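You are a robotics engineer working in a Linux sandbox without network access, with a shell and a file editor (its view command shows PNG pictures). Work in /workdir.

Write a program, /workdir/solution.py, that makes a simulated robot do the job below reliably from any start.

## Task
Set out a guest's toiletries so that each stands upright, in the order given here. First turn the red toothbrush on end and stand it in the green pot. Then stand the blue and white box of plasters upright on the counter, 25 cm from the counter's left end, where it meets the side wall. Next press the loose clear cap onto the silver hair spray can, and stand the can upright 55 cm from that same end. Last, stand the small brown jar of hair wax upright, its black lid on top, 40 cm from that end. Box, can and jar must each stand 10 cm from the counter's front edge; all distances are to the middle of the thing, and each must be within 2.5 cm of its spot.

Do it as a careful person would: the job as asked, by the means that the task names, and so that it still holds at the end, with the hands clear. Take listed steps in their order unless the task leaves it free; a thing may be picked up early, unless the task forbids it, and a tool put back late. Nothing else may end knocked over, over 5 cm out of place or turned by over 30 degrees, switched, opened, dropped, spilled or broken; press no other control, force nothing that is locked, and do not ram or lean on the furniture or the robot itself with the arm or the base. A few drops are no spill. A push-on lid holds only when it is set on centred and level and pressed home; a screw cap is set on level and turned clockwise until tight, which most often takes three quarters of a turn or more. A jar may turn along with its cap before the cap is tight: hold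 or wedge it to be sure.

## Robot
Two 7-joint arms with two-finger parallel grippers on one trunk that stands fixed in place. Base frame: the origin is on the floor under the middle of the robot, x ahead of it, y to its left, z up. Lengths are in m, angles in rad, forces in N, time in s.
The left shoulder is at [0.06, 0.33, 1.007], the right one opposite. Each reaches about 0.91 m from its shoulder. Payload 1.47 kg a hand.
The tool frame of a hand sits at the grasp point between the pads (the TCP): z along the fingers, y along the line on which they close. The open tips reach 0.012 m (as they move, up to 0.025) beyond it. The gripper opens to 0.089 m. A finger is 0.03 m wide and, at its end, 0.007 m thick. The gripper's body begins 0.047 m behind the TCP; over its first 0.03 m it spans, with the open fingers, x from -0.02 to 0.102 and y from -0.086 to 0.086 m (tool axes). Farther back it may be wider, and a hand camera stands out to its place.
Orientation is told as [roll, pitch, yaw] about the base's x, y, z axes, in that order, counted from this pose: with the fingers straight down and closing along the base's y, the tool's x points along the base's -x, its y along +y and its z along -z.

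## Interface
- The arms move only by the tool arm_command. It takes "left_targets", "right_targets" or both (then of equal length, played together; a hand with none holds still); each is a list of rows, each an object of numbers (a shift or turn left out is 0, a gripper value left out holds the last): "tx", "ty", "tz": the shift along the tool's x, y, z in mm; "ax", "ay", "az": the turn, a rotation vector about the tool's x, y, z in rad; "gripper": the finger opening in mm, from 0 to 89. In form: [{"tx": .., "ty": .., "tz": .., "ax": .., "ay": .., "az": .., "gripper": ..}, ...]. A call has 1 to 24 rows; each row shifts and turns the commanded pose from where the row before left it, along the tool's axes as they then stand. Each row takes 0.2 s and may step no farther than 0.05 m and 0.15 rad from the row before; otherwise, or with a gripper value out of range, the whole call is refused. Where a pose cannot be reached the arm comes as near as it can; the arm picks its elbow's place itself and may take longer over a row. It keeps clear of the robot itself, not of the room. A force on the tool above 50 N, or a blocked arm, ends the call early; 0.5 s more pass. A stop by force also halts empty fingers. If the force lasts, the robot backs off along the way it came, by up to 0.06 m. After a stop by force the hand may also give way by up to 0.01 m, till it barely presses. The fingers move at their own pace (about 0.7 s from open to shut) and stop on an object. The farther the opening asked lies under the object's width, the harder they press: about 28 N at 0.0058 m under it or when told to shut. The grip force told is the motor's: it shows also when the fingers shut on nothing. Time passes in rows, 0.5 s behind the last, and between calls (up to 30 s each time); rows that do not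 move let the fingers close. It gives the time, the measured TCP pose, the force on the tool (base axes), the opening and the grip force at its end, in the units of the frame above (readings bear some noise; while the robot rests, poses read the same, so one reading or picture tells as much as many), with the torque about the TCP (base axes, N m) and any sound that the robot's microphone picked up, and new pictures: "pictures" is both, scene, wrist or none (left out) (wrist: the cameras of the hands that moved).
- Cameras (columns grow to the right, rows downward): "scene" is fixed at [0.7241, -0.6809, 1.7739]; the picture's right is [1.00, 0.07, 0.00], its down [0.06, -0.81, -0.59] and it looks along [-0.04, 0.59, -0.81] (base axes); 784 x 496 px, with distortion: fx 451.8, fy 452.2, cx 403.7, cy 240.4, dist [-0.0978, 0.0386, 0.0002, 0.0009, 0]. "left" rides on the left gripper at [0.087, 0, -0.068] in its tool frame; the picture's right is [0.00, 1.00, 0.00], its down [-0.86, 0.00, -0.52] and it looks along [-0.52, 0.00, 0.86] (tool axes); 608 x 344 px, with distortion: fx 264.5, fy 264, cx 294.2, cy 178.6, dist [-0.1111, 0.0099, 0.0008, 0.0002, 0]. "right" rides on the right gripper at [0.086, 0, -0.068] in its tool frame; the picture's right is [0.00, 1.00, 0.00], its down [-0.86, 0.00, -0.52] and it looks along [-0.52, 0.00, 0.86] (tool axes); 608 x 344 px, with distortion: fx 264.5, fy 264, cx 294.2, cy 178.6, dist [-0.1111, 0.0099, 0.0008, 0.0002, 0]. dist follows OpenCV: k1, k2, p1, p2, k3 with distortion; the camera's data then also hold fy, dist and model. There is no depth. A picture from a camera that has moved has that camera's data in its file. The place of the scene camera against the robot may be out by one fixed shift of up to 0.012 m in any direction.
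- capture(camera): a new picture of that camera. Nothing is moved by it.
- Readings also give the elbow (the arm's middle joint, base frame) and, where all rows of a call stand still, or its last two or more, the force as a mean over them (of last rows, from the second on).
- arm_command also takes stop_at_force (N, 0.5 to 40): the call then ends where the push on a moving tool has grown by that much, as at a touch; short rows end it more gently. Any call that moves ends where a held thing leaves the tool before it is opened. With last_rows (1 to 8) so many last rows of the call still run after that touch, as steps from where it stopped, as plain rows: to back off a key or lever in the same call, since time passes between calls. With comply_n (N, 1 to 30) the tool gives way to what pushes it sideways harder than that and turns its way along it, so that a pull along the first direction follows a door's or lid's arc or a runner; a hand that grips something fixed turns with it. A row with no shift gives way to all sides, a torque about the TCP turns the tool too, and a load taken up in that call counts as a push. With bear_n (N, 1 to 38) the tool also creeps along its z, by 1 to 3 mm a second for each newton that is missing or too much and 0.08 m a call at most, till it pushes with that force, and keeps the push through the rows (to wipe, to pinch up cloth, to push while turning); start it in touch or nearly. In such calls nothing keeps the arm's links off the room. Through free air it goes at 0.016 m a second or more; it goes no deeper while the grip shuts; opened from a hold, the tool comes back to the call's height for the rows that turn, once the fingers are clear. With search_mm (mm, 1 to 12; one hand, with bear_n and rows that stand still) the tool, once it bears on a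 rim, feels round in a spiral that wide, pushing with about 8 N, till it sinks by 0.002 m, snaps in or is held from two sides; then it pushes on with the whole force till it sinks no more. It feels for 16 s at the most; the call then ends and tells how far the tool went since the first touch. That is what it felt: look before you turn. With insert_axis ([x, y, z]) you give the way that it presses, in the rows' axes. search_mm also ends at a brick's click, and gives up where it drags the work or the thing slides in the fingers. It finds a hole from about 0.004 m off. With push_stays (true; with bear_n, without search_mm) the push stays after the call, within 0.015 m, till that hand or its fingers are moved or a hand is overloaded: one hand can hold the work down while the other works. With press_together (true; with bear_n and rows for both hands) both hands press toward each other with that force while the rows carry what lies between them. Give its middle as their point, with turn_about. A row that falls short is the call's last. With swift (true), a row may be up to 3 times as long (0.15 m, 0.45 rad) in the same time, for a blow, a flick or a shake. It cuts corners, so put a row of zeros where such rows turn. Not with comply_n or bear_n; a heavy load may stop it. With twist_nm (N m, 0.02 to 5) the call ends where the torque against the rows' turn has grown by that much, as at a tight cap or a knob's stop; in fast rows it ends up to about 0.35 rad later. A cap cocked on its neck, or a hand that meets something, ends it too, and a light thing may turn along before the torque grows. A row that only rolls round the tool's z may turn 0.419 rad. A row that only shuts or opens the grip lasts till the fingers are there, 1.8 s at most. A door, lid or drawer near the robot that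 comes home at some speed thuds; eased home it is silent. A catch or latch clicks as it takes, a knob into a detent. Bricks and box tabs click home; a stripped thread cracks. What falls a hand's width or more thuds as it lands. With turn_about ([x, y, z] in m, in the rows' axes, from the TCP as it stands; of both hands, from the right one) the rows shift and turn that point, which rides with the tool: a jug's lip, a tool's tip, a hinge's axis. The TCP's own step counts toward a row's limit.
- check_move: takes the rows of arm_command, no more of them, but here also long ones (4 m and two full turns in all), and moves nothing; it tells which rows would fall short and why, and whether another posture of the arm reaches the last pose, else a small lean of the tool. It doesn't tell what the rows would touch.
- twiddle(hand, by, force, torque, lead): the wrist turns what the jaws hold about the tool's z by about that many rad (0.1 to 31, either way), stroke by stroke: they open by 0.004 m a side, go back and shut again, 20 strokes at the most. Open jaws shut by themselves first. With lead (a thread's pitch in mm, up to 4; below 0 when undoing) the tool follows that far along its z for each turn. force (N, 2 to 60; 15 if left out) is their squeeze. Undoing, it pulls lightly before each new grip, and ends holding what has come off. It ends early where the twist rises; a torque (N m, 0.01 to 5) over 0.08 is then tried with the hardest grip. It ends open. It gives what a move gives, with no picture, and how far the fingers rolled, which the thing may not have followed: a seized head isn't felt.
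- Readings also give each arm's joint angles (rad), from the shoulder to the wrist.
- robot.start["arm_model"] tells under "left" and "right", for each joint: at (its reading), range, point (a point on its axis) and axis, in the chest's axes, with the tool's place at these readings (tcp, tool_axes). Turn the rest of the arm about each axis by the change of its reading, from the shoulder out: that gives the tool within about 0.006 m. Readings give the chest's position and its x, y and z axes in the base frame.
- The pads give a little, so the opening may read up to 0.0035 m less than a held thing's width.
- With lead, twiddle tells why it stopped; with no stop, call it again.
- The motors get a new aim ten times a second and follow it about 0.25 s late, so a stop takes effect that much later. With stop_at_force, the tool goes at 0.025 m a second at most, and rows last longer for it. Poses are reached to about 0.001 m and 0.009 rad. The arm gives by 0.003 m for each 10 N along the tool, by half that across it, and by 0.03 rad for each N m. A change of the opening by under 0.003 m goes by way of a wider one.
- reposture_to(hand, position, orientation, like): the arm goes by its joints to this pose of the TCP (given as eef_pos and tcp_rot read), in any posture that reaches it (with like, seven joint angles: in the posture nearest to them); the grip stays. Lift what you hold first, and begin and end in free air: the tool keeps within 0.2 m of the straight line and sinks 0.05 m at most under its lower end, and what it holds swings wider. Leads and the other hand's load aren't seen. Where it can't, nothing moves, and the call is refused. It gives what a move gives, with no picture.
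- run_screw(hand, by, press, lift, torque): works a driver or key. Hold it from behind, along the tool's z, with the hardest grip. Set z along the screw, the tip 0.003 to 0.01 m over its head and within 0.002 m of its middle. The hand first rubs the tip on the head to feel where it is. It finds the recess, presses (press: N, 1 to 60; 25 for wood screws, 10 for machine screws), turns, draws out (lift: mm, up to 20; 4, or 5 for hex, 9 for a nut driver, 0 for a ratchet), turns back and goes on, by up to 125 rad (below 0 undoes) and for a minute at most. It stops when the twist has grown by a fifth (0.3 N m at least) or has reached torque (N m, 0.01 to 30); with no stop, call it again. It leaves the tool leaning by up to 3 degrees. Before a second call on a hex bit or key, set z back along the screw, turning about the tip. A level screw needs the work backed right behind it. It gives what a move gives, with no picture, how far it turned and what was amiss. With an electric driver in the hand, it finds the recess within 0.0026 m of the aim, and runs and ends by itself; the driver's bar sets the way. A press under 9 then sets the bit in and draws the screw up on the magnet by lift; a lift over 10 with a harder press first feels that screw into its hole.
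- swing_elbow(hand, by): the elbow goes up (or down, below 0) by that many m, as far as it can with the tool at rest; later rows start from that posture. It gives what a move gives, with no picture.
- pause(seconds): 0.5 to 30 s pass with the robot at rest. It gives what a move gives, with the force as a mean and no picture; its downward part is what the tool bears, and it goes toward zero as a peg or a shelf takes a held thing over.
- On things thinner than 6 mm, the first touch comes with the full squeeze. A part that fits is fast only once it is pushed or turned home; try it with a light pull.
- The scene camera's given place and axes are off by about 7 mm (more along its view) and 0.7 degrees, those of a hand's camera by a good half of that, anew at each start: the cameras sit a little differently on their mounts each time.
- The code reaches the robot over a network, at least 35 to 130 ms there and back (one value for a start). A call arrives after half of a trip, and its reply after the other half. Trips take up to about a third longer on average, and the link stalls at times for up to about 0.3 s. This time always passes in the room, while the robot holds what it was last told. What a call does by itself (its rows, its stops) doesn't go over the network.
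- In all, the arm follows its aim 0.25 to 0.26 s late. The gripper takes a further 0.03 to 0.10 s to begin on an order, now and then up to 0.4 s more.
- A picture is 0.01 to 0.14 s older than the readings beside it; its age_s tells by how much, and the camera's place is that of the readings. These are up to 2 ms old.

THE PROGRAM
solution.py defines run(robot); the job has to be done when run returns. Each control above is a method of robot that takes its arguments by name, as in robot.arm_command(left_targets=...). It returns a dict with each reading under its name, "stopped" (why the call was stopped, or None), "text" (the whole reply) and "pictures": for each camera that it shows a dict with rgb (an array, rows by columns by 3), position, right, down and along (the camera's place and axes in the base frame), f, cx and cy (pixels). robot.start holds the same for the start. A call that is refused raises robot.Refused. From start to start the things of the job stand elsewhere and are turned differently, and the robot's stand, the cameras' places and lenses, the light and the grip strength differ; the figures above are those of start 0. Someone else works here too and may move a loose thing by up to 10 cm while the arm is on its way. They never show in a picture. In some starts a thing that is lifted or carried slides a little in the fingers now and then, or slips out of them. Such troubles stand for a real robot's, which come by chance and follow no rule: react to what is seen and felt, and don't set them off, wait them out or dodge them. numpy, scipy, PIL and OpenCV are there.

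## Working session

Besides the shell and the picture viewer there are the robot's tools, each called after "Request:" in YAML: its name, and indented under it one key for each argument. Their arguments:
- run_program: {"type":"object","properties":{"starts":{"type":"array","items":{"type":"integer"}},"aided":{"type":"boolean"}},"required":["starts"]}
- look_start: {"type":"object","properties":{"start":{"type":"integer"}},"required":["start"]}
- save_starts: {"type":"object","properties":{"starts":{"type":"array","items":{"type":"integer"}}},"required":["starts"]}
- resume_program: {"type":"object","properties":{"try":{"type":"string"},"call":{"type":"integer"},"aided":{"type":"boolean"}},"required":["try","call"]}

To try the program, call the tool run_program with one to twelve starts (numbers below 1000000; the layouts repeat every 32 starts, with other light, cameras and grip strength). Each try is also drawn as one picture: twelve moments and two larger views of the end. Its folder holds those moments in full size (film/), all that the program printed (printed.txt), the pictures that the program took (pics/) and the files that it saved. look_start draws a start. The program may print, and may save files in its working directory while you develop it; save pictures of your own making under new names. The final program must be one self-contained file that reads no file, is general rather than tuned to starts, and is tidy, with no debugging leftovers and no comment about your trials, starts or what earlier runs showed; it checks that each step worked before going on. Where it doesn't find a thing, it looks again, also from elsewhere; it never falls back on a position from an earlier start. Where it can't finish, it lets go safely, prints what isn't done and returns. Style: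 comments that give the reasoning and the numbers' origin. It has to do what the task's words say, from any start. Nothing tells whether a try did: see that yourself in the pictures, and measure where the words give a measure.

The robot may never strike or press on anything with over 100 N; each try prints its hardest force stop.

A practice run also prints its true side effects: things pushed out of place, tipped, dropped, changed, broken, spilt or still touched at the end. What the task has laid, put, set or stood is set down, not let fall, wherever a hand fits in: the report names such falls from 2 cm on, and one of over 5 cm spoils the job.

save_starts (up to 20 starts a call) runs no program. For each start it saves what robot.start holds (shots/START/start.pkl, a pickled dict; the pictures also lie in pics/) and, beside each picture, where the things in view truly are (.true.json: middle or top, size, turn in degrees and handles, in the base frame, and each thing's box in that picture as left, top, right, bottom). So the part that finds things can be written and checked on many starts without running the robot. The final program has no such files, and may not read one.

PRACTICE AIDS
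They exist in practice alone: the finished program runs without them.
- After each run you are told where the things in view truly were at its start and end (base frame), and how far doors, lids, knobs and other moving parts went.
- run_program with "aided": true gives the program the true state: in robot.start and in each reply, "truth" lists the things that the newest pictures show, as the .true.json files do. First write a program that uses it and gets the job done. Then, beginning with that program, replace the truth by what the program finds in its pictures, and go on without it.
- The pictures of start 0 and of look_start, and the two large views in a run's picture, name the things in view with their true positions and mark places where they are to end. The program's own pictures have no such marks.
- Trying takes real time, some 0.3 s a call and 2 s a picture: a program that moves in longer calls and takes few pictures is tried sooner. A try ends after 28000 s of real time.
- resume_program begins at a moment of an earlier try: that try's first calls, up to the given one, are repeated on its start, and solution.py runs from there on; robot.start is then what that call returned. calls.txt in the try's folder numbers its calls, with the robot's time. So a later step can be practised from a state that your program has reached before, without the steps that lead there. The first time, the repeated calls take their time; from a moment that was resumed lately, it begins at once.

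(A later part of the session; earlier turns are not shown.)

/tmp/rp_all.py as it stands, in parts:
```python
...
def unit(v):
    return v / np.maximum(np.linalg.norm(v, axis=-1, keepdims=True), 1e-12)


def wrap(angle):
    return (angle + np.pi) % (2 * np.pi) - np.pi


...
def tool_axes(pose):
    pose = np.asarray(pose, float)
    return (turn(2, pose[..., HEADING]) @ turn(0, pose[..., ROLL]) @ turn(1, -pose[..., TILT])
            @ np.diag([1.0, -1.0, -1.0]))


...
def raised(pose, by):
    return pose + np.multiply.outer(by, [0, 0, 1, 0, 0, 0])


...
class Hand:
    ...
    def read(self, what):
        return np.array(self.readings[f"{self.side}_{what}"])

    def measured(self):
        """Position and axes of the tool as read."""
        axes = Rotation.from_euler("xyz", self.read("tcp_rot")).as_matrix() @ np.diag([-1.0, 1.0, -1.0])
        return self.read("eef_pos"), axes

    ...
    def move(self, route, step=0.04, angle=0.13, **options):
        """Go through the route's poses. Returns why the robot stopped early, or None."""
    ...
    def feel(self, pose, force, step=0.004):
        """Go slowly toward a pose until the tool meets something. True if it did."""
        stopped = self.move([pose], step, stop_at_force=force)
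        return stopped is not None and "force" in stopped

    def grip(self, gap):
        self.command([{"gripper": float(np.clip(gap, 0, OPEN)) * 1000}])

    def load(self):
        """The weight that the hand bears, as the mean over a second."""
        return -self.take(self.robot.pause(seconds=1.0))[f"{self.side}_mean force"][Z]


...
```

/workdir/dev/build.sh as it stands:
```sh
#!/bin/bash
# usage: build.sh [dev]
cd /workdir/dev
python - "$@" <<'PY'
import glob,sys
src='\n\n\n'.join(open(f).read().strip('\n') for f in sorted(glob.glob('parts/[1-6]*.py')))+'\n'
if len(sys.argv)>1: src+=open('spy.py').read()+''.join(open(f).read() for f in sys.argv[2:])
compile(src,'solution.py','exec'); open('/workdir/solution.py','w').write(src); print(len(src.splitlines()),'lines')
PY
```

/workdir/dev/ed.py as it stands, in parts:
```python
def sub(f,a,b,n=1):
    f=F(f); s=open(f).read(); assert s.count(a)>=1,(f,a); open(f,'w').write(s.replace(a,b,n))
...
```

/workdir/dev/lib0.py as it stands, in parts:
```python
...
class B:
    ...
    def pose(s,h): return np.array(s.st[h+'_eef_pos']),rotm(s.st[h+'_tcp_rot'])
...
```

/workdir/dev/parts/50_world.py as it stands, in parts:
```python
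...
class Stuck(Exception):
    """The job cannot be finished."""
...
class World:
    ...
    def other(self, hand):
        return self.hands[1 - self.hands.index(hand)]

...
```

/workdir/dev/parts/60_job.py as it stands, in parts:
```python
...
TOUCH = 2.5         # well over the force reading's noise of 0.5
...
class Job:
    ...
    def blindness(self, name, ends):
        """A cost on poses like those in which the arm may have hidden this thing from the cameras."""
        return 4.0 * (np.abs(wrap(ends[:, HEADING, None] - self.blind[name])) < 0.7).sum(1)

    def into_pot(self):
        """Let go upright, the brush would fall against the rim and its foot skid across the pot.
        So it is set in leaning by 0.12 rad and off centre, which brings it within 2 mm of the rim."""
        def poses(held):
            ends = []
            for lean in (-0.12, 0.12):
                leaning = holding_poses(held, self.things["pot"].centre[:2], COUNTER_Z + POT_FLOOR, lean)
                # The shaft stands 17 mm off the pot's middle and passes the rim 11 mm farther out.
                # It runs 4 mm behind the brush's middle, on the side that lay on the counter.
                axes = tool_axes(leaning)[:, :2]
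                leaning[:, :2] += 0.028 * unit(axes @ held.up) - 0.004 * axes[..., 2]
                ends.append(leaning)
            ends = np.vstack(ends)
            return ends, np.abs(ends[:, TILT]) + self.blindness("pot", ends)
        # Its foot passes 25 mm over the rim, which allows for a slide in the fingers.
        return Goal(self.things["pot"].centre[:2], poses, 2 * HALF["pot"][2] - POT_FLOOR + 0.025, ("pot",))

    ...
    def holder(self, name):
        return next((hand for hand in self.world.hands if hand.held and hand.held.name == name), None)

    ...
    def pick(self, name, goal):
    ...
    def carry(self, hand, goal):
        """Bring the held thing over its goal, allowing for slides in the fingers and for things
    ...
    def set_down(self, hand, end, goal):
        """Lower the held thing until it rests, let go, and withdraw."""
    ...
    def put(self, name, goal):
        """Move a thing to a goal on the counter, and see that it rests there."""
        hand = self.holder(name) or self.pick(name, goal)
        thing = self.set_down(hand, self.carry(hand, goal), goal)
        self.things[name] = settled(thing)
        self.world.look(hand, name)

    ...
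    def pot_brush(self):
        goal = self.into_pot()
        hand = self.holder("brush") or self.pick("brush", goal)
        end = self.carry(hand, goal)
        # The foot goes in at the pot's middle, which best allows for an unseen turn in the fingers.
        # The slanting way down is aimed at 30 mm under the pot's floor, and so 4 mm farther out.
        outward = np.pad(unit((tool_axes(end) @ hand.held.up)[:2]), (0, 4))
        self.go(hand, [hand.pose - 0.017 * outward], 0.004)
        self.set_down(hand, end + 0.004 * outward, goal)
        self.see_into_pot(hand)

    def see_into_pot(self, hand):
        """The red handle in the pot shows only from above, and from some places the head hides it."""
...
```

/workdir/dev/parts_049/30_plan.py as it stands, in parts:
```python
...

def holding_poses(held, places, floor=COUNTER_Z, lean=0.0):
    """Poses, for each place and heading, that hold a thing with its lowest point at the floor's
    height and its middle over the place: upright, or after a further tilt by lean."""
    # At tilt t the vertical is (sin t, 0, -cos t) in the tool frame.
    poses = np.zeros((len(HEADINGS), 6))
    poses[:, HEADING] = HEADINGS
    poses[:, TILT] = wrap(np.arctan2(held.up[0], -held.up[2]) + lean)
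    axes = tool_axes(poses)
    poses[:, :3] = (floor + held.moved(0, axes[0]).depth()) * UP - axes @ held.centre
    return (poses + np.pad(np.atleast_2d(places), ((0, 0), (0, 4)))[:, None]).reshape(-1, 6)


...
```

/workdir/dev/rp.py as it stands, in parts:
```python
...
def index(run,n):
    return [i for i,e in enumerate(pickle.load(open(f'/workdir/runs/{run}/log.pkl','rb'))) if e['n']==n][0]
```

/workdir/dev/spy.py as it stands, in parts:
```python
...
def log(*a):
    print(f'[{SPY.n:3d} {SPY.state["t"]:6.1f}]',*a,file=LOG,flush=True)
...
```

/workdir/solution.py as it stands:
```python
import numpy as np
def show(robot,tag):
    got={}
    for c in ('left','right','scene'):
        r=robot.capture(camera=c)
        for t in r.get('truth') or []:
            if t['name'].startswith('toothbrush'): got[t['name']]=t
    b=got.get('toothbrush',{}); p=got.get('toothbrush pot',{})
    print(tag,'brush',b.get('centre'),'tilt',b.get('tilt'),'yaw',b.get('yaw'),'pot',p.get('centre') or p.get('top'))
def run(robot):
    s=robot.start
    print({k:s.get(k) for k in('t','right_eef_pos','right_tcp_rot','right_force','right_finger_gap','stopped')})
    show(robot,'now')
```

```bash
cd /workdir; cat dev/hook_tow.py; grep -h RESULT runs/053_*/log.txt | cut -c1-400; for r in runs/05[0-2]_* runs/04[4-9]_*; do grep -h RESULT $r/log.txt 2>/dev/null | cut -c1-330 | sed "s|^|$(basename $r) |"; done
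```

```text
_ip=Job.into_pot
def _ip2(j):
    g=_ip(j); f=g.poses
    def poses(held):
        e,c=f(held); return e,c+6*(np.abs(e[:,TILT])<np.pi/2)
    g.poses=poses; return g
Job.into_pot=_ip2
CONFIGS=[(.12,o,l) for o,l in((32,0),(29,0),(32,4),(35,0),(32,-4),(27,0),(29,4),(35,-4),(25,0))]
[125  168.1] RESULT inner False 32,0:33,1>34,0 z916 | 29,0:29,1>33,1 z915 | 32,4:31,3>33,3 z916 | 35,0:36,1>33,-0 z916 | 32,-4:32,-4>33,-4 z915 | 27,0:26,-0>33,-1 z914 | 29,4:29,5>33,3 z915 | 35,-4:34,-3>33,-5 z914 | 25,0:26,-0>33,-0 z912
[ 64  110.2] RESULT inner False 32,0:33,0>34,-0 z916 | 29,0:28,-0>34,-0 z915 | 32,4:32,5>33,-4 z915
[129  169.0] RESULT inner False 32,0:34,1>34,1 z916 | 29,0:29,-0>34,1 z915 | 32,4:31,4>33,4 z915 | 35,0:34,1>34,1 z916 | 32,-4:33,-3>33,-3 z916 | 27,0:27,-0>34,-0 z914 | 29,4:29,3>34,1 z915 | 35,-4:33,-3>33,-3 z915 | 25,0:24,0>34,1 z913
[122  162.5] RESULT inner False 32,0:34,0>34,0 z916 | 29,0:30,0>34,0 z915 | 32,4:32,2>34,2 z915 | 35,0:34,0>34,0 z916 | 32,-4:32,-3>34,-3 z915 | 27,0:27,-2>34,-2 z915 | 29,4:30,5>34,3 z916 | 35,-4:36,-4>33,-6 z916 | 25,0:25,1>34,1 z915
044_start2049 [142  194.4] RESULT inner True 0.17/23: 10deg@21->14@26 dyaw 1 | 0.11/23: 6deg@21->10@26 dyaw -1 | 0.17/20: 10deg@21->13@26 dyaw 1 | 0.11/20: 7deg@21->10@26 dyaw -3 | 0.17/26: 11deg@24->12@26 dyaw 0 | 0.11/26: 7deg@26->7@26 dyaw 1 | 0.17/17: 10deg@17->17@26 dyaw 0 | 0.11/17: 6deg@17->13@26 dyaw 2 | 0.17/14: 10deg@14->33@17 dyaw 
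044_start4 [ 79  126.9] RESULT inner True 0.17/23: 9deg@20->13@25 dyaw 1 | 0.11/23: 8deg@22->9@25 dyaw 9 | 0.17/20: 4deg@20->-11@21 dyaw 3
044_start5 [ 77  124.4] RESULT inner True 0.17/23: 10deg@22->12@26 dyaw 1 | 0.11/23: 7deg@22->10@27 dyaw -1 | 0.17/20: 11deg@20->15@26 dyaw -2 | 0.11/20: 8deg@20->11@25 dyaw -1 | 0.17/26: -7deg@22->-7@22 dyaw 0
045_start10 [ 91  132.2] RESULT inner True 24,0:22,-0>26,-0 z917 | 21,0:20,-1>26,1 z916 | 24,4:24,4>25,4 z917 | 27,0:26,-0>26,-0 z917 | 24,-4:23,-4>26,-2 z916 | 18,0:18,-1>18,-2 z905
045_start2049 [100  134.1] RESULT inner True 24,0:22,-0>26,0 z916 | 21,0:22,-1>26,0 z916 | 24,4:24,4>26,4 z916 | 27,0:26,0>26,0 z916 | 24,-4:24,-4>25,-5 z915 | 18,0:18,1>25,2 z913 | 20,4:19,3>18,4 z905
045_start4 [138  176.7] RESULT inner True 24,0:24,-0>26,-0 z917 | 21,0:21,-0>26,-1 z916 | 24,4:25,4>26,2 z917 | 27,0:27,0>26,-0 z917 | 24,-4:24,-5>26,-4 z916 | 18,0:19,-1>25,-2 z915 | 20,4:18,4>25,2 z915 | 27,-4:26,-4>24,-3 z914 | 16,0:16,-0>18,-1 z905
045_start5 [123  162.8] RESULT inner True 24,0:23,-1>26,0 z917 | 21,0:21,1>26,1 z916 | 24,4:24,5>25,5 z917 | 27,0:26,1>26,0 z917 | 24,-4:25,-4>26,-5 z916 | 18,0:17,-0>25,-2 z915 | 20,4:20,3>25,-2 z915 | 27,-4:27,-5>26,-4 z916 | 16,0:15,-2>25,-2 z913
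```

Request:
resume_program:
  try: "056_start48211"
  call: 38
  aided: true

```text
start 48211: the program ran to its end; ended at 77 s after 3 calls; force stops 0; side effects: none; picture: runs/059_start48211/film.png
truly, at the start (base frame, m): toothbrush middle [0.533, -0.362, 0.824], turned 119.0 degrees; toothbrush pot top [0.595, -0.191, 0.822], turned -157.0 degrees; box of plasters middle [0.54, 0.501, 0.868], turned -40.0 degrees; short counter top [0.765, 0.27, 0.816], turned -90.0 degrees; hair spray can middle [0.527, 0.082, 0.91], turned 70.0 degrees; hair wax tin middle [0.58, 0.18, 0.85], turned -90.0 degrees; spray button middle [0.527, 0.082, 1.013], slid to -0.0 (shut 0.0, open 0.003); toothbrush pot middle [0.595, -0.191, 0.866], turned -157.0 degrees; wax tin lid middle [0.58, 0.18, 0.88], turned -90.0 degrees; hair spray cap middle [0.58, 0.28, 0.846], turned -90.0 degrees
truly, at the end (base frame, m): toothbrush middle [0.577, -0.183, 0.905], turned 137.0 degrees; toothbrush pot top [0.595, -0.191, 0.822], turned -157.0 degrees; box of plasters middle [0.54, 0.501, 0.868], turned -40.0 degrees; short counter top [0.765, 0.27, 0.816], turned -90.0 degrees; hair spray can middle [0.527, 0.082, 0.91], turned 70.0 degrees; hair wax tin middle [0.58, 0.18, 0.85], turned -90.0 degrees; toothbrush pot middle [0.595, -0.191, 0.866], turned -157.0 degrees; spray button middle [0.527, 0.082, 1.013], slid to -0.0 (shut 0.0, open 0.003); wax tin lid middle [0.58, 0.18, 0.88], turned -90.0 degrees; sponge middle [0.73, 0.07, 0.832]; hair spray cap middle [0.58, 0.28, 0.846], turned -90.0 degrees; soap pump middle [0.982, -0.126, 0.959], slid to -0.0 (shut 0.0, open 0.015); hand wash bottle middle [0.989, -0.132, 0.878], turned -90.0 degrees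; nail brush middle [0.73, 0.18, 0.833], turned -5.0 degrees; drain stopper middle [0.933, -0.405, 0.708], slid to -0.0 (shut 0.0, open 0.011)
truly, parts that move: spray button slides from 0 (shut) to 3 (open) mm: -0 at the start, -0 to -0 on the way, -0 at the end; soap pump slides from 0 (shut) to 15 (open) mm: -0 at the start, -0 to -0 on the way, -0 at the end; drain stopper slides from 0 (shut) to 11 (open) mm: -0 at the start, -0 to -0 on the way, -0 at the end
{'t': 77.3, 'right_eef_pos': [0.5955, -0.2474, 0.9469], 'right_tcp_rot': [3.109, 1.448, 1.539], 'right_force': [0.1, -0.8, 0.2], 'right_finger_gap': 0.0356, 'stopped': None}
now brush [0.577, -0.183, 0.905] tilt 75 yaw 137.0 pot [0.595, -0.191, 0.866]
```

```bash
cd /workdir/dev; cp -r parts parts_054; cat ed.py; python - <<'EOF'
from ed import *
sub(30,'''def holding_poses(held, places, floor=COUNTER_Z, lean=0.0):
    """Poses, for each place and heading, that hold a thing with its lowest point at the floor's
    height and its middle over the place: upright, or after a further tilt by lean."""''',
'''def holding_poses(held, places, floor=COUNTER_Z, lean=0.0, roll=0.0):
    """Poses, for each place and heading, that hold a thing with its lowest point at the floor's
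    height and its middle over the place: upright, or after a further tilt by lean and a roll."""''')
sub(30,'''    poses[:, HEADING] = HEADINGS
    poses[:, TILT] = wrap(''','''    poses[:, HEADING], poses[:, ROLL] = HEADINGS, roll
    poses[:, TILT] = wrap(''')
s=open('parts/60_job.py').read()
a=s.index('        """Let go upright, the brush would fall'); b=s.index('        # Its foot passes 25 mm over the rim')
s=s[:a]+'''        """Let go upright, the brush would fall against the rim and its foot skid across the pot.
        So it is set in leaning toward one finger, which eases it onto the rim as it opens."""
        def poses(held):
            ends = np.vstack([holding_poses(held, self.things["pot"].centre[:2], COUNTER_Z + POT_FLOOR, roll=roll)
                              for roll in (-0.15, 0.15)])
            # The shaft would touch the rim 30 mm from the pot's middle, and tip the light pot if it
            # pushed; 7 mm are left. It runs 4 mm behind the brush's middle, on the side that lay below.
            axes = tool_axes(ends)[:, :2]
            ends[:, :2] += 0.023 * unit(axes @ held.up) - 0.004 * axes[..., 2]
            return ends, self.blindness("pot", ends)
'''+s[b:]
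a=s.index('        end = self.carry(hand, goal)\n        # The foot goes in'); b=s.index('        self.see_into_pot(hand)\n\n    def see_into_pot')
s=s[:a]+'        self.set_down(hand, self.carry(hand, goal), goal)\n'+s[b:]
open('parts/60_job.py','w').write(s)
EOF
cat > hook_side.py <<'EOF'

def true_brush(j,hand):
    for h in (j.world.other(hand).side,hand.side,'scene'):
        r=j.world.robot.capture(camera=h)
        if any(t['name']=='toothbrush' for t in r.get('truth') or []): break
    return np.array(SPY.T['toothbrush']['centre'])
def pot_brush(j):
    goal=j.into_pot(); hand=j.holder('brush') or j.pick('brush',goal); end=j.carry(hand,goal)
    pot=np.array(SPY.T['toothbrush pot']['centre'][:2]); width=hand.width
    ax=tool_axes(end); out=np.r_[unit((ax@hand.held.up)[:2]),0]; fwd=np.r_[unit(ax[:2,2]),0]; sign=np.sign(end[ROLL])
    held=hand.held; held=replace(held,centre=held.centre+[0,0,.004]); base=end[TILT]
    res=[]; first=True
    for roll,off,tan,dt in CONFIGS:
        p=end.copy(); p[ROLL]=sign*roll; p[TILT]=base+dt; A=tool_axes(p); u=A@held.up
        c=np.r_[pot,COUNTER_Z+POT_FLOOR+.095*u[2]]+1e-3*(off*out+tan*fwd); p[:3]=c-A@held.centre
        if first: hand.move([raised(p,hand.pose[Z]-p[Z])],.005,.03); first=False
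        hand.move([raised(p,.012)],.005,.04); hand.feel(raised(p,-.03),TOUCH)
        pos,A=hand.measured(); foot=pos+A@(held.centre-.095*held.up); neck=(A.T@(pos-foot))@held.up
        c0=true_brush(j,hand)
        hand.grip(width+.025); hand.load()
        c1=true_brush(j,hand); pot1=np.array(SPY.T['toothbrush pot']['centre'][:2])
        f=lambda c,q:f"{1e3*(c[:2]-q)@out[:2]:.0f},{1e3*(c[:2]-q)@fwd[:2]:.0f}"
        res.append(f"{roll},{off},{tan},{dt}: {f(c0,pot)}>{f(c1,pot1)} z{1e3*c1[2]:.0f}"); pot=pot1
        if c1[2]<.911: break
        d=(c1-c0)*[1,1,0]; u1=unit(A@held.up*.095+d); q=hand.pose.copy()
        q[ROLL]=sign*np.arcsin(u1@out); q[TILT]=base
        k=np.linspace(-.4,.4,161); Q=np.tile(q,(161,1)); Q[:,TILT]+=k; q=Q[np.argmax((tool_axes(Q)@held.up)@u1)]
        q[:3]=foot+.095*u1-tool_axes(q)@held.centre+.002*fwd
        hand.move([q],.005,.05); hand.grip(0)
        if hand.gap<.004: res.append('lost'); break
        width=hand.gap; held=replace(held,centre=held.centre-[0,0,.002]*np.array(len(res)==1))
        hand.move([raised(hand.pose,.008)],.004)
    log('RESULT',' | '.join(res)); print(' | '.join(res)); hand.held=None; raise Stuck('test over')
CONFIGS=[(.15,23,0,0),(.15,19,0,0),(.15,27,0,0),(.15,23,4,0),(.15,23,-4,0),(.15,31,0,0),(.15,23,0,.06),(.15,23,0,-.06),(.15,16,0,0),(.15,34,0,0),(.15,13,0,0)]
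Job.pot_brush=pot_brush
EOF
./build.sh dev hook_side.py; grep -n "def pot_brush" -A6 parts/60_job.py
```

```text
def sub(f,a,b,n=1):
    f=F(f); s=open(f).read(); assert s.count(a)>=1,(f,a); open(f,'w').write(s.replace(a,b,n))
def cut(f,a,b,new):
    f=F(f); s=open(f).read(); i=s.index(a); j=s.index(b,i) if b else len(s); open(f,'w').write(s[:i]+new+s[j:])
def F(f):
    import glob
    return glob.glob(f'/workdir/dev/parts/{f}_*.py')[0] if isinstance(f,int) else f
2065 lines
338:    def pot_brush(self):
339-        goal = self.into_pot()
340-        hand = self.holder("brush") or self.pick("brush", goal)
341-        self.set_down(hand, self.carry(hand, goal), goal)
342-        self.see_into_pot(hand)
343-
344-    def see_into_pot(self, hand):
```

Request:
run_program:
  starts: [3048,48211,3041,3046]
  aided: true

```text
start 3048: the program ran to its end; ended at 121 s after 76 calls; force stops 0; side effects: none; picture: runs/060_start3048/film.png
truly, at the start (base frame, m): toothbrush middle [0.448, -0.154, 0.824], turned 24.0 degrees; toothbrush pot top [0.543, -0.419, 0.822], turned 127.0 degrees; box of plasters middle [0.542, 0.31, 0.868], turned -40.0 degrees; short counter top [0.765, 0.17, 0.816], turned -90.0 degrees; hair spray can middle [0.41, 0.073, 0.91], turned 25.0 degrees; hair wax tin middle [0.58, 0.08, 0.85], turned -90.0 degrees; spray button middle [0.41, 0.073, 1.013], slid to -0.0 (shut 0.0, open 0.003); wax tin lid middle [0.58, 0.08, 0.88], turned -90.0 degrees; hair spray cap middle [0.58, 0.18, 0.846], turned -90.0 degrees
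truly, at the end (base frame, m): toothbrush middle [0.545, -0.436, 0.905], turned -80.0 degrees; toothbrush pot top [0.543, -0.419, 0.822], turned 127.0 degrees; box of plasters middle [0.542, 0.31, 0.868], turned -40.0 degrees; short counter top [0.765, 0.17, 0.816], turned -90.0 degrees; hair spray can middle [0.41, 0.073, 0.91], turned 25.0 degrees; hair wax tin middle [0.58, 0.08, 0.85], turned -90.0 degrees; toothbrush pot middle [0.543, -0.419, 0.866], turned 127.0 degrees; spray button middle [0.41, 0.073, 1.013], slid to -0.0 (shut 0.0, open 0.003); wax tin lid middle [0.58, 0.08, 0.88], turned -90.0 degrees; sponge middle [0.73, -0.03, 0.832]; soap pump middle [0.982, -0.226, 0.959], slid to -0.0 (shut 0.0, open 0.015); drain stopper middle [0.933, -0.505, 0.708], slid to -0.0 (shut 0.0, open 0.011)
truly, parts that move: spray button slides from 0 (shut) to 3 (open) mm: -0 at the start, -0 to -0 on the way, -0 at the end; top towel drawer slides from 0 (shut) to 400 (open) mm: 0 at the start, 0 to 0 on the way, 0 at the end; left cupboard door turns from 0 (shut) to 95 (open) degrees: 0 at the start, 0 to 0 on the way, 0 at the end; soap pump slides from 0 (shut) to 15 (open) mm: -0 at the start, -0 to -0 on the way, -0 at the end; drain stopper slides from 0 (shut) to 11 (open) mm: -0 at the start, -0 to -0 on the way, -0 at the end
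0.15,23,0,0: 24,-5>28,-5 z915 | 0.15,19,0,0: 20,-6>28,-7 z914 | 0.15,27,0,0: 29,-5>29,-3 z916 | 0.15,23,4,0: 24,-5>29,-3 z915 | 0.15,23,-4,0: 24,-14>2,17 z905
Stopped: test over. Not done: stand the toothbrush in the pot; stand the box on its spot; press the cap onto the can; stand the can on its spot; stand the jar on its spot.

start 48211: the program ran to its end; ended at 114 s after 76 calls; force stops 0; side effects: none; picture: runs/060_start48211/film.png
truly, at the start (base frame, m): toothbrush middle [0.533, -0.362, 0.824], turned 119.0 degrees; toothbrush pot top [0.595, -0.191, 0.822], turned -157.0 degrees; box of plasters middle [0.54, 0.501, 0.868], turned -40.0 degrees; short counter top [0.765, 0.27, 0.816], turned -90.0 degrees; hair spray can middle [0.527, 0.082, 0.91], turned 70.0 degrees; hair wax tin middle [0.58, 0.18, 0.85], turned -90.0 degrees; spray button middle [0.527, 0.082, 1.013], slid to -0.0 (shut 0.0, open 0.003); toothbrush pot middle [0.595, -0.191, 0.866], turned -157.0 degrees; wax tin lid middle [0.58, 0.18, 0.88], turned -90.0 degrees; hair spray cap middle [0.58, 0.28, 0.846], turned -90.0 degrees
truly, at the end (base frame, m): toothbrush middle [0.611, -0.184, 0.905], turned 30.0 degrees; toothbrush pot top [0.595, -0.191, 0.822], turned -157.0 degrees; box of plasters middle [0.54, 0.501, 0.868], turned -40.0 degrees; short counter top [0.765, 0.27, 0.816], turned -90.0 degrees; hair spray can middle [0.527, 0.082, 0.91], turned 70.0 degrees; hair wax tin middle [0.58, 0.18, 0.85], turned -90.0 degrees; toothbrush pot middle [0.595, -0.191, 0.866], turned -157.0 degrees; spray button middle [0.527, 0.082, 1.013], slid to -0.0 (shut 0.0, open 0.003); wax tin lid middle [0.58, 0.18, 0.88], turned -90.0 degrees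; sponge middle [0.73, 0.07, 0.832]; hair spray cap middle [0.58, 0.28, 0.846], turned -90.0 degrees; soap pump middle [0.982, -0.126, 0.959], slid to -0.0 (shut 0.0, open 0.015); hand wash bottle middle [0.989, -0.132, 0.878], turned -90.0 degrees; nail brush middle [0.73, 0.18, 0.833], turned -5.0 degrees
truly, parts that move: spray button slides from 0 (shut) to 3 (open) mm: -0 at the start, -0 to -0 on the way, -0 at the end; left cupboard door turns from 0 (shut) to 95 (open) degrees: 0 at the start, 0 to 0 on the way, 0 at the end; drain stopper slides from 0 (shut) to 11 (open) mm: -0 at the start, -0 to -0 on the way, -0 at the end; soap pump slides from 0 (shut) to 15 (open) mm: -0 at the start, -0 to -0 on the way, -0 at the end
0.15,23,0,0: 23,-6>28,-6 z915 | 0.15,19,0,0: 20,-7>28,-7 z914 | 0.15,27,0,0: 27,-8>28,-8 z916 | 0.15,23,4,0: 23,-7>28,-7 z915 | 0.15,23,-4,0: 23,-16>6,16 z905
Stopped: test over. Not done: stand the toothbrush in the pot; stand the box on its spot; press the cap onto the can; stand the can on its spot; stand the jar on its spot.

start 3041: the program ran to its end; ended at 116 s after 76 calls; force stops 0; side effects: none; picture: runs/060_start3041/film.png
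truly, at the start (base frame, m): toothbrush middle [0.47, -0.477, 0.824], turned 96.0 degrees; toothbrush pot top [0.525, -0.303, 0.822], turned 18.0 degrees; box of plasters middle [0.409, 0.427, 0.868], turned -40.0 degrees; short counter top [0.765, 0.17, 0.816], turned -90.0 degrees; hair spray can middle [0.552, -0.012, 0.91], turned -64.0 degrees; hair wax tin middle [0.58, 0.08, 0.85], turned -90.0 degrees; spray button middle [0.552, -0.012, 1.013], slid to -0.0 (shut 0.0, open 0.003); toothbrush pot middle [0.525, -0.303, 0.866], turned 18.0 degrees; wax tin lid middle [0.58, 0.08, 0.88], turned -90.0 degrees; hair spray cap middle [0.58, 0.18, 0.846], turned -90.0 degrees
truly, at the end (base frame, m): toothbrush middle [0.522, -0.286, 0.905], turned 92.0 degrees; toothbrush pot top [0.525, -0.303, 0.822], turned 18.0 degrees; box of plasters middle [0.409, 0.427, 0.868], turned -40.0 degrees; short counter top [0.765, 0.17, 0.816], turned -90.0 degrees; hair spray can middle [0.552, -0.012, 0.91], turned -64.0 degrees; hair wax tin middle [0.58, 0.08, 0.85], turned -90.0 degrees; toothbrush pot middle [0.525, -0.303, 0.866], turned 18.0 degrees; spray button middle [0.552, -0.012, 1.013], slid to -0.0 (shut 0.0, open 0.003); wax tin lid middle [0.58, 0.08, 0.88], turned -90.0 degrees; sponge middle [0.73, -0.03, 0.832]; hair spray cap middle [0.58, 0.18, 0.846], turned -90.0 degrees; nail brush middle [0.73, 0.08, 0.833], turned -5.0 degrees; soap pump middle [0.982, -0.226, 0.959], slid to -0.0 (shut 0.0, open 0.015)
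truly, parts that move: spray button slides from 0 (shut) to 3 (open) mm: -0 at the start, -0 to -0 on the way, -0 at the end; left cupboard door turns from 0 (shut) to 95 (open) degrees: 0 at the start, 0 to 0 on the way, 0 at the end; soap pump slides from 0 (shut) to 15 (open) mm: -0 at the start, -0 to -0 on the way, -0 at the end
0.15,23,0,0: 24,-6>28,-6 z915 | 0.15,19,0,0: 19,-6>28,-6 z914 | 0.15,27,0,0: 27,-9>29,-7 z916 | 0.15,23,4,0: 23,-8>29,-8 z915 | 0.15,23,-4,0: 23,-17>-3,17 z905
Stopped: test over. Not done: stand the toothbrush in the pot; stand the box on its spot; press the cap onto the can; stand the can on its spot; stand the jar on its spot.

start 3046: the program ran to its end; ended at 113 s after 72 calls; force stops 0; side effects: none; picture: runs/060_start3046/film.png
truly, at the start (base frame, m): toothbrush middle [0.386, -0.061, 0.824], turned 63.0 degrees; toothbrush pot top [0.525, -0.042, 0.822], turned 68.0 degrees; box of plasters middle [0.475, 0.381, 0.868], turned -40.0 degrees; short counter top [0.715, 0.27, 0.816], turned -90.0 degrees; hair spray can middle [0.537, 0.052, 0.91], turned 179.0 degrees; hair wax tin middle [0.53, 0.18, 0.85], turned -90.0 degrees; spray button middle [0.537, 0.052, 1.013], slid to -0.0 (shut 0.0, open 0.003); wax tin lid middle [0.53, 0.18, 0.88], turned -90.0 degrees; toothbrush pot middle [0.525, -0.042, 0.866], turned 68.0 degrees; hair spray cap middle [0.53, 0.28, 0.846], turned -90.0 degrees
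truly, at the end (base frame, m): toothbrush middle [0.537, -0.03, 0.905], turned 55.0 degrees; toothbrush pot top [0.525, -0.042, 0.822], turned 69.0 degrees; box of plasters middle [0.475, 0.381, 0.868], turned -40.0 degrees; short counter top [0.715, 0.27, 0.816], turned -90.0 degrees; hair spray can middle [0.537, 0.052, 0.91], turned 179.0 degrees; hair wax tin middle [0.53, 0.18, 0.85], turned -90.0 degrees; toothbrush pot middle [0.525, -0.042, 0.866], turned 69.0 degrees; spray button middle [0.537, 0.052, 1.013], slid to -0.0 (shut 0.0, open 0.003); sponge middle [0.68, 0.07, 0.832]; wax tin lid middle [0.53, 0.18, 0.88], turned -90.0 degrees; nail brush middle [0.68, 0.18, 0.833], turned -5.0 degrees; hair spray cap middle [0.53, 0.28, 0.846], turned -90.0 degrees; scrubbing brush middle [0.84, 0.123, 0.858], turned -85.0 degrees; soap pump middle [0.932, -0.126, 0.959], slid to -0.0 (shut 0.0, open 0.015); hand wash bottle middle [0.939, -0.132, 0.878], turned -90.0 degrees
truly, parts that move: spray button slides from 0 (shut) to 3 (open) mm: -0 at the start, -0 to -0 on the way, -0 at the end; top towel drawer slides from 0 (shut) to 400 (open) mm: 0 at the start, 0 to 0 on the way, 0 at the end; left cupboard door turns from 0 (shut) to 95 (open) degrees: 0 at the start, 0 to 0 on the way, 0 at the end; soap pump slides from 0 (shut) to 15 (open) mm: -0 at the start, -0 to -0 on the way, -0 at the end
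0.15,23,0,0: 24,-6>29,-5 z915 | 0.15,19,0,0: 20,-5>29,-5 z914 | 0.15,27,0,0: 29,-5>30,-6 z916 | 0.15,23,4,0: 24,-4>29,-4 z915 | 0.15,23,-4,0: 25,-16>4,16 z905
Stopped: test over. Not done: stand the toothbrush in the pot; stand the box on its spot; press the cap onto the can; stand the can on its spot; stand the jar on its spot.
```

```bash
cd /workdir/dev; python - <<'EOF'
s=open('hook_side.py').read()
s=s.replace("+.002*fwd\n","+.002*fwd*(len(res)==1)\n")
s=s.replace("width=hand.gap; held=replace(held,centre=held.centre-[0,0,.002]*np.array(len(res)==1))",
"width=hand.gap; c2=true_brush(j,hand); pos,A=hand.measured(); cc=A.T@(c2-pos)+[0,0,.004]; cc[1]=0; held=replace(held,centre=cc)")
s=s[:s.index('CONFIGS=[')]+'''CONFIGS=[(.15,23,0,0),(.15,23,4,0),(.15,23,-4,0),(.15,31,0,0),(.15,16,0,0),(.15,23,0,.05),(.15,23,0,-.05),(.15,19,5,0),(.15,19,-5,0),(.15,33,0,0),(.15,23,8,0),(.15,23,-8,0),(.15,13,0,0)]
Job.pot_brush=pot_brush
'''
open('hook_side.py','w').write(s)
EOF
./build.sh dev hook_side.py
```

```text
2065 lines
```

Request:
run_program:
  starts: [3048,48211,3041]
  aided: true

```text
start 3048: the program ran to its end; ended at 175 s after 130 calls; force stops 0; side effects: toothbrush is still touched; picture: runs/061_start3048/film.png
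truly, at the start (base frame, m): toothbrush middle [0.448, -0.154, 0.824], turned 24.0 degrees; toothbrush pot top [0.543, -0.419, 0.822], turned 127.0 degrees; box of plasters middle [0.542, 0.31, 0.868], turned -40.0 degrees; short counter top [0.765, 0.17, 0.816], turned -90.0 degrees; hair spray can middle [0.41, 0.073, 0.91], turned 25.0 degrees; hair wax tin middle [0.58, 0.08, 0.85], turned -90.0 degrees; spray button middle [0.41, 0.073, 1.013], slid to -0.0 (shut 0.0, open 0.003); wax tin lid middle [0.58, 0.08, 0.88], turned -90.0 degrees; hair spray cap middle [0.58, 0.18, 0.846], turned -90.0 degrees
truly, at the end (base frame, m): toothbrush middle [0.574, -0.416, 0.907], turned 7.0 degrees; toothbrush pot top [0.544, -0.419, 0.822], turned 127.0 degrees; box of plasters middle [0.542, 0.31, 0.868], turned -40.0 degrees; short counter top [0.765, 0.17, 0.816], turned -90.0 degrees; hair spray can middle [0.41, 0.073, 0.91], turned 25.0 degrees; hair wax tin middle [0.58, 0.08, 0.85], turned -90.0 degrees; toothbrush pot middle [0.544, -0.419, 0.866], turned 127.0 degrees; spray button middle [0.41, 0.073, 1.013], slid to -0.0 (shut 0.0, open 0.003); wax tin lid middle [0.58, 0.08, 0.88], turned -90.0 degrees; sponge middle [0.73, -0.03, 0.832]; soap pump middle [0.982, -0.226, 0.959], slid to -0.0 (shut 0.0, open 0.015); drain stopper middle [0.933, -0.505, 0.708], slid to -0.0 (shut 0.0, open 0.011); hand wash bottle middle [0.989, -0.232, 0.878], turned -90.0 degrees
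truly, parts that move: spray button slides from 0 (shut) to 3 (open) mm: -0 at the start, -0 to -0 on the way, -0 at the end; top towel drawer slides from 0 (shut) to 400 (open) mm: 0 at the start, 0 to 0 on the way, 0 at the end; left cupboard door turns from 0 (shut) to 95 (open) degrees: 0 at the start, 0 to 0 on the way, 0 at the end; soap pump slides from 0 (shut) to 15 (open) mm: -0 at the start, -0 to -0 on the way, -0 at the end; drain stopper slides from 0 (shut) to 11 (open) mm: -0 at the start, -0 to -0 on the way, -0 at the end
0.15,23,0,0: 24,-6>28,-5 z915 | 0.15,23,4,0: 23,1>27,1 z915 | 0.15,23,-4,0: 23,-7>28,-7 z915 | 0.15,31,0,0: 30,-4>28,-3 z914 | 0.15,16,0,0: 16,-4>24,-5 z914 | 0.15,23,0,0.05: 23,-5>28,-7 z914 | 0.15,23,0,-0.05: 24,-3>29,-3 z915 | 0.15,19,5,0: 20,1>30,0 z914 | 0.15,19,-5,0: 21,-9>32,-9 z913 | 0.15,33,0,0: 37,-4>30,-3 z907
Stopped: test over. Not done: stand the toothbrush in the pot; stand the box on its spot; press the cap onto the can; stand the can on its spot; stand the jar on its spot.

start 48211: the program ran to its end; ended at 131 s after 100 calls; force stops 0; side effects: none; picture: runs/061_start48211/film.png
truly, at the start (base frame, m): toothbrush middle [0.533, -0.362, 0.824], turned 119.0 degrees; toothbrush pot top [0.595, -0.191, 0.822], turned -157.0 degrees; box of plasters middle [0.54, 0.501, 0.868], turned -40.0 degrees; short counter top [0.765, 0.27, 0.816], turned -90.0 degrees; hair spray can middle [0.527, 0.082, 0.91], turned 70.0 degrees; hair wax tin middle [0.58, 0.18, 0.85], turned -90.0 degrees; spray button middle [0.527, 0.082, 1.013], slid to -0.0 (shut 0.0, open 0.003); toothbrush pot middle [0.595, -0.191, 0.866], turned -157.0 degrees; wax tin lid middle [0.58, 0.18, 0.88], turned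 -90.0 degrees; hair spray cap middle [0.58, 0.28, 0.846], turned -90.0 degrees
truly, at the end (base frame, m): toothbrush middle [0.61, -0.182, 0.905], turned 42.0 degrees; toothbrush pot top [0.595, -0.191, 0.822], turned -157.0 degrees; box of plasters middle [0.54, 0.501, 0.868], turned -40.0 degrees; short counter top [0.765, 0.27, 0.816], turned -90.0 degrees; hair spray can middle [0.527, 0.082, 0.91], turned 70.0 degrees; hair wax tin middle [0.58, 0.18, 0.85], turned -90.0 degrees; toothbrush pot middle [0.595, -0.191, 0.866], turned -157.0 degrees; spray button middle [0.527, 0.082, 1.013], slid to -0.0 (shut 0.0, open 0.003); wax tin lid middle [0.58, 0.18, 0.88], turned -90.0 degrees; sponge middle [0.73, 0.07, 0.832]; soap pump middle [0.982, -0.126, 0.959], slid to -0.0 (shut 0.0, open 0.015); hair spray cap middle [0.58, 0.28, 0.846], turned -90.0 degrees; hand wash bottle middle [0.989, -0.132, 0.878], turned -90.0 degrees; nail brush middle [0.73, 0.18, 0.833], turned -5.0 degrees; drain stopper middle [0.933, -0.405, 0.708], slid to -0.0 (shut 0.0, open 0.011)
truly, parts that move: spray button slides from 0 (shut) to 3 (open) mm: -0 at the start, -0 to -0 on the way, -0 at the end; left cupboard door turns from 0 (shut) to 95 (open) degrees: 0 at the start, 0 to 0 on the way, 0 at the end; drain stopper slides from 0 (shut) to 11 (open) mm: -0 at the start, -0 to -0 on the way, -0 at the end; soap pump slides from 0 (shut) to 15 (open) mm: -0 at the start, -0 to -0 on the way, -0 at the end
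0.15,23,0,0: 24,-5>28,-6 z915 | 0.15,23,4,0: 24,1>27,1 z915 | 0.15,23,-4,0: 23,-8>28,-8 z915 | 0.15,31,0,0: 28,-3>28,-3 z916 | 0.15,16,0,0: 15,-3>24,-3 z914 | 0.15,23,0,0.05: 23,-4>28,-3 z915 | 0.15,23,0,-0.05: 23,-4>8,15 z905
Stopped: test over. Not done: stand the toothbrush in the pot; stand the box on its spot; press the cap onto the can; stand the can on its spot; stand the jar on its spot.

start 3041: the program ran to its end; ended at 166 s after 130 calls; force stops 0; side effects: toothbrush is still touched; picture: runs/061_start3041/film.png
truly, at the start (base frame, m): toothbrush middle [0.47, -0.477, 0.824], turned 96.0 degrees; toothbrush pot top [0.525, -0.303, 0.822], turned 18.0 degrees; box of plasters middle [0.409, 0.427, 0.868], turned -40.0 degrees; short counter top [0.765, 0.17, 0.816], turned -90.0 degrees; hair spray can middle [0.552, -0.012, 0.91], turned -64.0 degrees; hair wax tin middle [0.58, 0.08, 0.85], turned -90.0 degrees; spray button middle [0.552, -0.012, 1.013], slid to -0.0 (shut 0.0, open 0.003); toothbrush pot middle [0.525, -0.303, 0.866], turned 18.0 degrees; wax tin lid middle [0.58, 0.08, 0.88], turned -90.0 degrees; hair spray cap middle [0.58, 0.18, 0.846], turned -90.0 degrees
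truly, at the end (base frame, m): toothbrush middle [0.552, -0.307, 0.907], turned 17.0 degrees; toothbrush pot top [0.527, -0.305, 0.822], turned 22.0 degrees; box of plasters middle [0.409, 0.427, 0.868], turned -40.0 degrees; short counter top [0.765, 0.17, 0.816], turned -90.0 degrees; hair spray can middle [0.552, -0.012, 0.91], turned -64.0 degrees; hair wax tin middle [0.58, 0.08, 0.85], turned -90.0 degrees; toothbrush pot middle [0.527, -0.305, 0.866], turned 22.0 degrees; spray button middle [0.552, -0.012, 1.013], slid to -0.0 (shut 0.0, open 0.003); wax tin lid middle [0.58, 0.08, 0.88], turned -90.0 degrees; sponge middle [0.73, -0.03, 0.832]; hair spray cap middle [0.58, 0.18, 0.846], turned -90.0 degrees; soap pump middle [0.982, -0.226, 0.959], slid to -0.0 (shut 0.0, open 0.015); nail brush middle [0.73, 0.08, 0.833], turned -5.0 degrees; hand wash bottle middle [0.989, -0.232, 0.878], turned -90.0 degrees
truly, parts that move: spray button slides from 0 (shut) to 3 (open) mm: -0 at the start, -0 to -0 on the way, -0 at the end; left cupboard door turns from 0 (shut) to 95 (open) degrees: 0 at the start, 0 to 0 on the way, 0 at the end; soap pump slides from 0 (shut) to 15 (open) mm: -0 at the start, -0 to -0 on the way, -0 at the end
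0.15,23,0,0: 24,-5>28,-5 z915 | 0.15,23,4,0: 23,0>28,0 z915 | 0.15,23,-4,0: 22,-8>28,-8 z915 | 0.15,31,0,0: 31,-4>28,-4 z914 | 0.15,16,0,0: 16,-5>25,-5 z914 | 0.15,23,0,0.05: 24,-5>29,-5 z915 | 0.15,23,0,-0.05: 23,-4>29,-3 z915 | 0.15,19,5,0: 19,1>27,1 z914 | 0.15,19,-5,0: 19,-8>28,-8 z914 | 0.15,33,0,0: 33,-4>25,-2 z907
Stopped: test over. Not done: stand the toothbrush in the pot; stand the box on its spot; press the cap onto the can; stand the can on its spot; stand the jar on its spot.
```

```bash
cd /workdir/dev; python - <<'EOF'
s=open('hook_side.py').read()
s=s.replace("cc[1]=0; held=replace(held,centre=cc)","cc[1]=0; ut=A.T@true_up(); ut[1]=0; ut=unit(ut); held=replace(held,centre=cc,axes=np.c_[np.cross([0,1,0],ut),[0,1,0],ut]); base=base0+wrap(np.arctan2(ut[0],-ut[2])-base0)")
s=s.replace("base=end[TILT]","base=base0=end[TILT]")
s=s.replace("c0=true_brush(j,hand)\n","c0=true_brush(j,hand); u0=true_up()\n")
s=s.replace('''{f(c0,pot)}>''','''{f(c0,pot)} t{u0@fwd:.2f}>''')
s=s.replace("def pot_brush","def true_up():\n    t=SPY.T['toothbrush']; e,y=np.radians([t['tilt'],t['yaw']]); return np.array([np.cos(e)*np.cos(y),np.cos(e)*np.sin(y),np.sin(e)])\ndef pot_brush")
s=s[:s.index('CONFIGS=[')]+'''CONFIGS=[(.2,24,0,0),(.2,18,0,0),(.2,29,0,0),(.2,24,0,.05),(.2,24,0,-.05),(.2,20,4,0),(.2,20,-4,0),(.2,15,0,0),(.2,24,0,.08),(.2,24,0,-.08),(.2,24,8,0),(.2,24,-8,0),(.2,24,0,.11),(.2,24,0,-.11)]
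Job.pot_brush=pot_brush
'''
open('hook_side.py','w').write(s)
EOF
./build.sh dev hook_side.py
```

```text
2067 lines
```

Request:
run_program:
  starts: [3048,48211,3041]
  aided: true

```text
start 3048: the program ran to its end; ended at 158 s after 109 calls; force stops 0; side effects: none; picture: runs/062_start3048/film.png
truly, at the start (base frame, m): toothbrush middle [0.448, -0.154, 0.824], turned 24.0 degrees; toothbrush pot top [0.543, -0.419, 0.822], turned 127.0 degrees; box of plasters middle [0.542, 0.31, 0.868], turned -40.0 degrees; short counter top [0.765, 0.17, 0.816], turned -90.0 degrees; hair spray can middle [0.41, 0.073, 0.91], turned 25.0 degrees; hair wax tin middle [0.58, 0.08, 0.85], turned -90.0 degrees; spray button middle [0.41, 0.073, 1.013], slid to -0.0 (shut 0.0, open 0.003); wax tin lid middle [0.58, 0.08, 0.88], turned -90.0 degrees; hair spray cap middle [0.58, 0.18, 0.846], turned -90.0 degrees
truly, at the end (base frame, m): toothbrush middle [0.564, -0.399, 0.909], turned 58.0 degrees; toothbrush pot top [0.544, -0.419, 0.822], turned 128.0 degrees; box of plasters middle [0.542, 0.31, 0.868], turned -40.0 degrees; short counter top [0.765, 0.17, 0.816], turned -90.0 degrees; hair spray can middle [0.41, 0.073, 0.91], turned 25.0 degrees; hair wax tin middle [0.58, 0.08, 0.85], turned -90.0 degrees; toothbrush pot middle [0.544, -0.419, 0.866], turned 128.0 degrees; spray button middle [0.41, 0.073, 1.013], slid to -0.0 (shut 0.0, open 0.003); wax tin lid middle [0.58, 0.08, 0.88], turned -90.0 degrees; sponge middle [0.73, -0.03, 0.832]; hair spray cap middle [0.58, 0.18, 0.846], turned -90.0 degrees; nail brush middle [0.73, 0.08, 0.833], turned -5.0 degrees; scrubbing brush middle [0.89, 0.023, 0.858], turned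 -85.0 degrees
truly, parts that move: spray button slides from 0 (shut) to 3 (open) mm: -0 at the start, -0 to -0 on the way, -0 at the end; top towel drawer slides from 0 (shut) to 400 (open) mm: 0 at the start, 0 to 0 on the way, 0 at the end; left cupboard door turns from 0 (shut) to 95 (open) degrees: 0 at the start, 0 to 0 on the way, 0 at the end; soap pump slides from 0 (shut) to 15 (open) mm: -0 at the start, -0 to -0 on the way, -0 at the end; drain stopper slides from 0 (shut) to 11 (open) mm: -0 at the start, -0 to -0 on the way, -0 at the end
0.2,24,0,0: 25,-5 t0.00>28,-6 z914 | 0.2,18,0,0: 18,-6 t0.00>26,-5 z913 | 0.2,29,0,0: 28,-3 t0.00>28,-2 z915 | 0.2,24,0,0.05: 24,-5 t0.01>28,-5 z914 | 0.2,24,0,-0.05: 24,-4 t-0.00>28,-5 z914 | 0.2,20,4,0: 20,-0 t-0.00>30,-2 z912 | 0.2,20,-4,0: 23,-8 t0.06>30,-8 z911 | 0.2,15,0,0: 19,-4 t0.13>27,-7 z909
Stopped: test over. Not done: stand the toothbrush in the pot; stand the box on its spot; press the cap onto the can; stand the can on its spot; stand the jar on its spot.

start 48211: the program ran to its end; ended at 190 s after 136 calls; force stops 0; side effects: none; picture: runs/062_start48211/film.png
truly, at the start (base frame, m): toothbrush middle [0.533, -0.362, 0.824], turned 119.0 degrees; toothbrush pot top [0.595, -0.191, 0.822], turned -157.0 degrees; box of plasters middle [0.54, 0.501, 0.868], turned -40.0 degrees; short counter top [0.765, 0.27, 0.816], turned -90.0 degrees; hair spray can middle [0.527, 0.082, 0.91], turned 70.0 degrees; hair wax tin middle [0.58, 0.18, 0.85], turned -90.0 degrees; spray button middle [0.527, 0.082, 1.013], slid to -0.0 (shut 0.0, open 0.003); toothbrush pot middle [0.595, -0.191, 0.866], turned -157.0 degrees; wax tin lid middle [0.58, 0.18, 0.88], turned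 -90.0 degrees; hair spray cap middle [0.58, 0.28, 0.846], turned -90.0 degrees
truly, at the end (base frame, m): toothbrush middle [0.578, -0.211, 0.903], turned -103.0 degrees; toothbrush pot top [0.595, -0.191, 0.822], turned -157.0 degrees; box of plasters middle [0.54, 0.501, 0.868], turned -40.0 degrees; short counter top [0.765, 0.27, 0.816], turned -90.0 degrees; hair spray can middle [0.527, 0.082, 0.91], turned 70.0 degrees; hair wax tin middle [0.58, 0.18, 0.85], turned -90.0 degrees; toothbrush pot middle [0.595, -0.191, 0.866], turned -157.0 degrees; spray button middle [0.527, 0.082, 1.013], slid to -0.0 (shut 0.0, open 0.003); wax tin lid middle [0.58, 0.18, 0.88], turned -90.0 degrees; sponge middle [0.73, 0.07, 0.832]; hair spray cap middle [0.58, 0.28, 0.846], turned -90.0 degrees; soap pump middle [0.982, -0.126, 0.959], slid to -0.0 (shut 0.0, open 0.015); hand wash bottle middle [0.989, -0.132, 0.878], turned -90.0 degrees; nail brush middle [0.73, 0.18, 0.833], turned -5.0 degrees
truly, parts that move: spray button slides from 0 (shut) to 3 (open) mm: -0 at the start, -0 to -0 on the way, -0 at the end; left cupboard door turns from 0 (shut) to 95 (open) degrees: 0 at the start, 0 to 0 on the way, 0 at the end; drain stopper slides from 0 (shut) to 11 (open) mm: -0 at the start, -0 to -0 on the way, -0 at the end; soap pump slides from 0 (shut) to 15 (open) mm: -0 at the start, -0 to -0 on the way, -0 at the end
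Starting anew, as the hand met something on its way down to the brush.
0.2,24,0,0: 24,-6 t0.00>28,-6 z914 | 0.2,18,0,0: 19,-4 t0.00>27,-4 z913 | 0.2,29,0,0: 30,-3 t-0.00>28,-4 z913 | 0.2,24,0,0.05: 24,-4 t0.01>28,-4 z914 | 0.2,24,0,-0.05: 24,-4 t0.00>28,-4 z914 | 0.2,20,4,0: 20,-1 t0.00>28,-1 z913 | 0.2,20,-4,0: 21,-8 t0.00>28,-8 z913 | 0.2,15,0,0: 15,-4 t0.01>28,-5 z911 | 0.2,24,0,0.08: 28,-5 t0.19>22,-15 z903
Stopped: test over. Not done: stand the toothbrush in the pot; stand the box on its spot; press the cap onto the can; stand the can on its spot; stand the jar on its spot.
['missing brush']

start 3041: the program ran to its end; ended at 124 s after 80 calls; force stops 0; side effects: toothbrush is still touched; picture: runs/062_start3041/film.png
truly, at the start (base frame, m): toothbrush middle [0.47, -0.477, 0.824], turned 96.0 degrees; toothbrush pot top [0.525, -0.303, 0.822], turned 18.0 degrees; box of plasters middle [0.409, 0.427, 0.868], turned -40.0 degrees; short counter top [0.765, 0.17, 0.816], turned -90.0 degrees; hair spray can middle [0.552, -0.012, 0.91], turned -64.0 degrees; hair wax tin middle [0.58, 0.08, 0.85], turned -90.0 degrees; spray button middle [0.552, -0.012, 1.013], slid to -0.0 (shut 0.0, open 0.003); toothbrush pot middle [0.525, -0.303, 0.866], turned 18.0 degrees; wax tin lid middle [0.58, 0.08, 0.88], turned -90.0 degrees; hair spray cap middle [0.58, 0.18, 0.846], turned -90.0 degrees
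truly, at the end (base frame, m): toothbrush middle [0.537, -0.328, 0.904], turned -76.0 degrees; toothbrush pot top [0.525, -0.303, 0.822], turned 18.0 degrees; box of plasters middle [0.409, 0.427, 0.868], turned -40.0 degrees; short counter top [0.765, 0.17, 0.816], turned -90.0 degrees; hair spray can middle [0.552, -0.012, 0.91], turned -64.0 degrees; hair wax tin middle [0.58, 0.08, 0.85], turned -90.0 degrees; toothbrush pot middle [0.525, -0.303, 0.866], turned 18.0 degrees; spray button middle [0.552, -0.012, 1.013], slid to -0.0 (shut 0.0, open 0.003); wax tin lid middle [0.58, 0.08, 0.88], turned -90.0 degrees; sponge middle [0.73, -0.03, 0.832]; hair spray cap middle [0.58, 0.18, 0.846], turned -90.0 degrees; soap pump middle [0.982, -0.226, 0.959], slid to -0.0 (shut 0.0, open 0.015); nail brush middle [0.73, 0.08, 0.833], turned -5.0 degrees
truly, parts that move: spray button slides from 0 (shut) to 3 (open) mm: -0 at the start, -0 to -0 on the way, -0 at the end; left cupboard door turns from 0 (shut) to 95 (open) degrees: 0 at the start, 0 to 0 on the way, 0 at the end; soap pump slides from 0 (shut) to 15 (open) mm: -0 at the start, -0 to -0 on the way, -0 at the end
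0.2,24,0,0: 25,-5 t0.00>28,-5 z915 | 0.2,18,0,0: 18,-3 t0.00>27,-4 z913 | 0.2,29,0,0: 29,-4 t0.00>29,-4 z914 | 0.2,24,0,0.05: 25,-4 t0.02>29,-8 z913 | 0.2,24,0,-0.05: 25,-3 t0.06>12,-25 z904
Stopped: test over. Not done: stand the toothbrush in the pot; stand the box on its spot; press the cap onto the can; stand the can on its spot; stand the jar on its spot.
```

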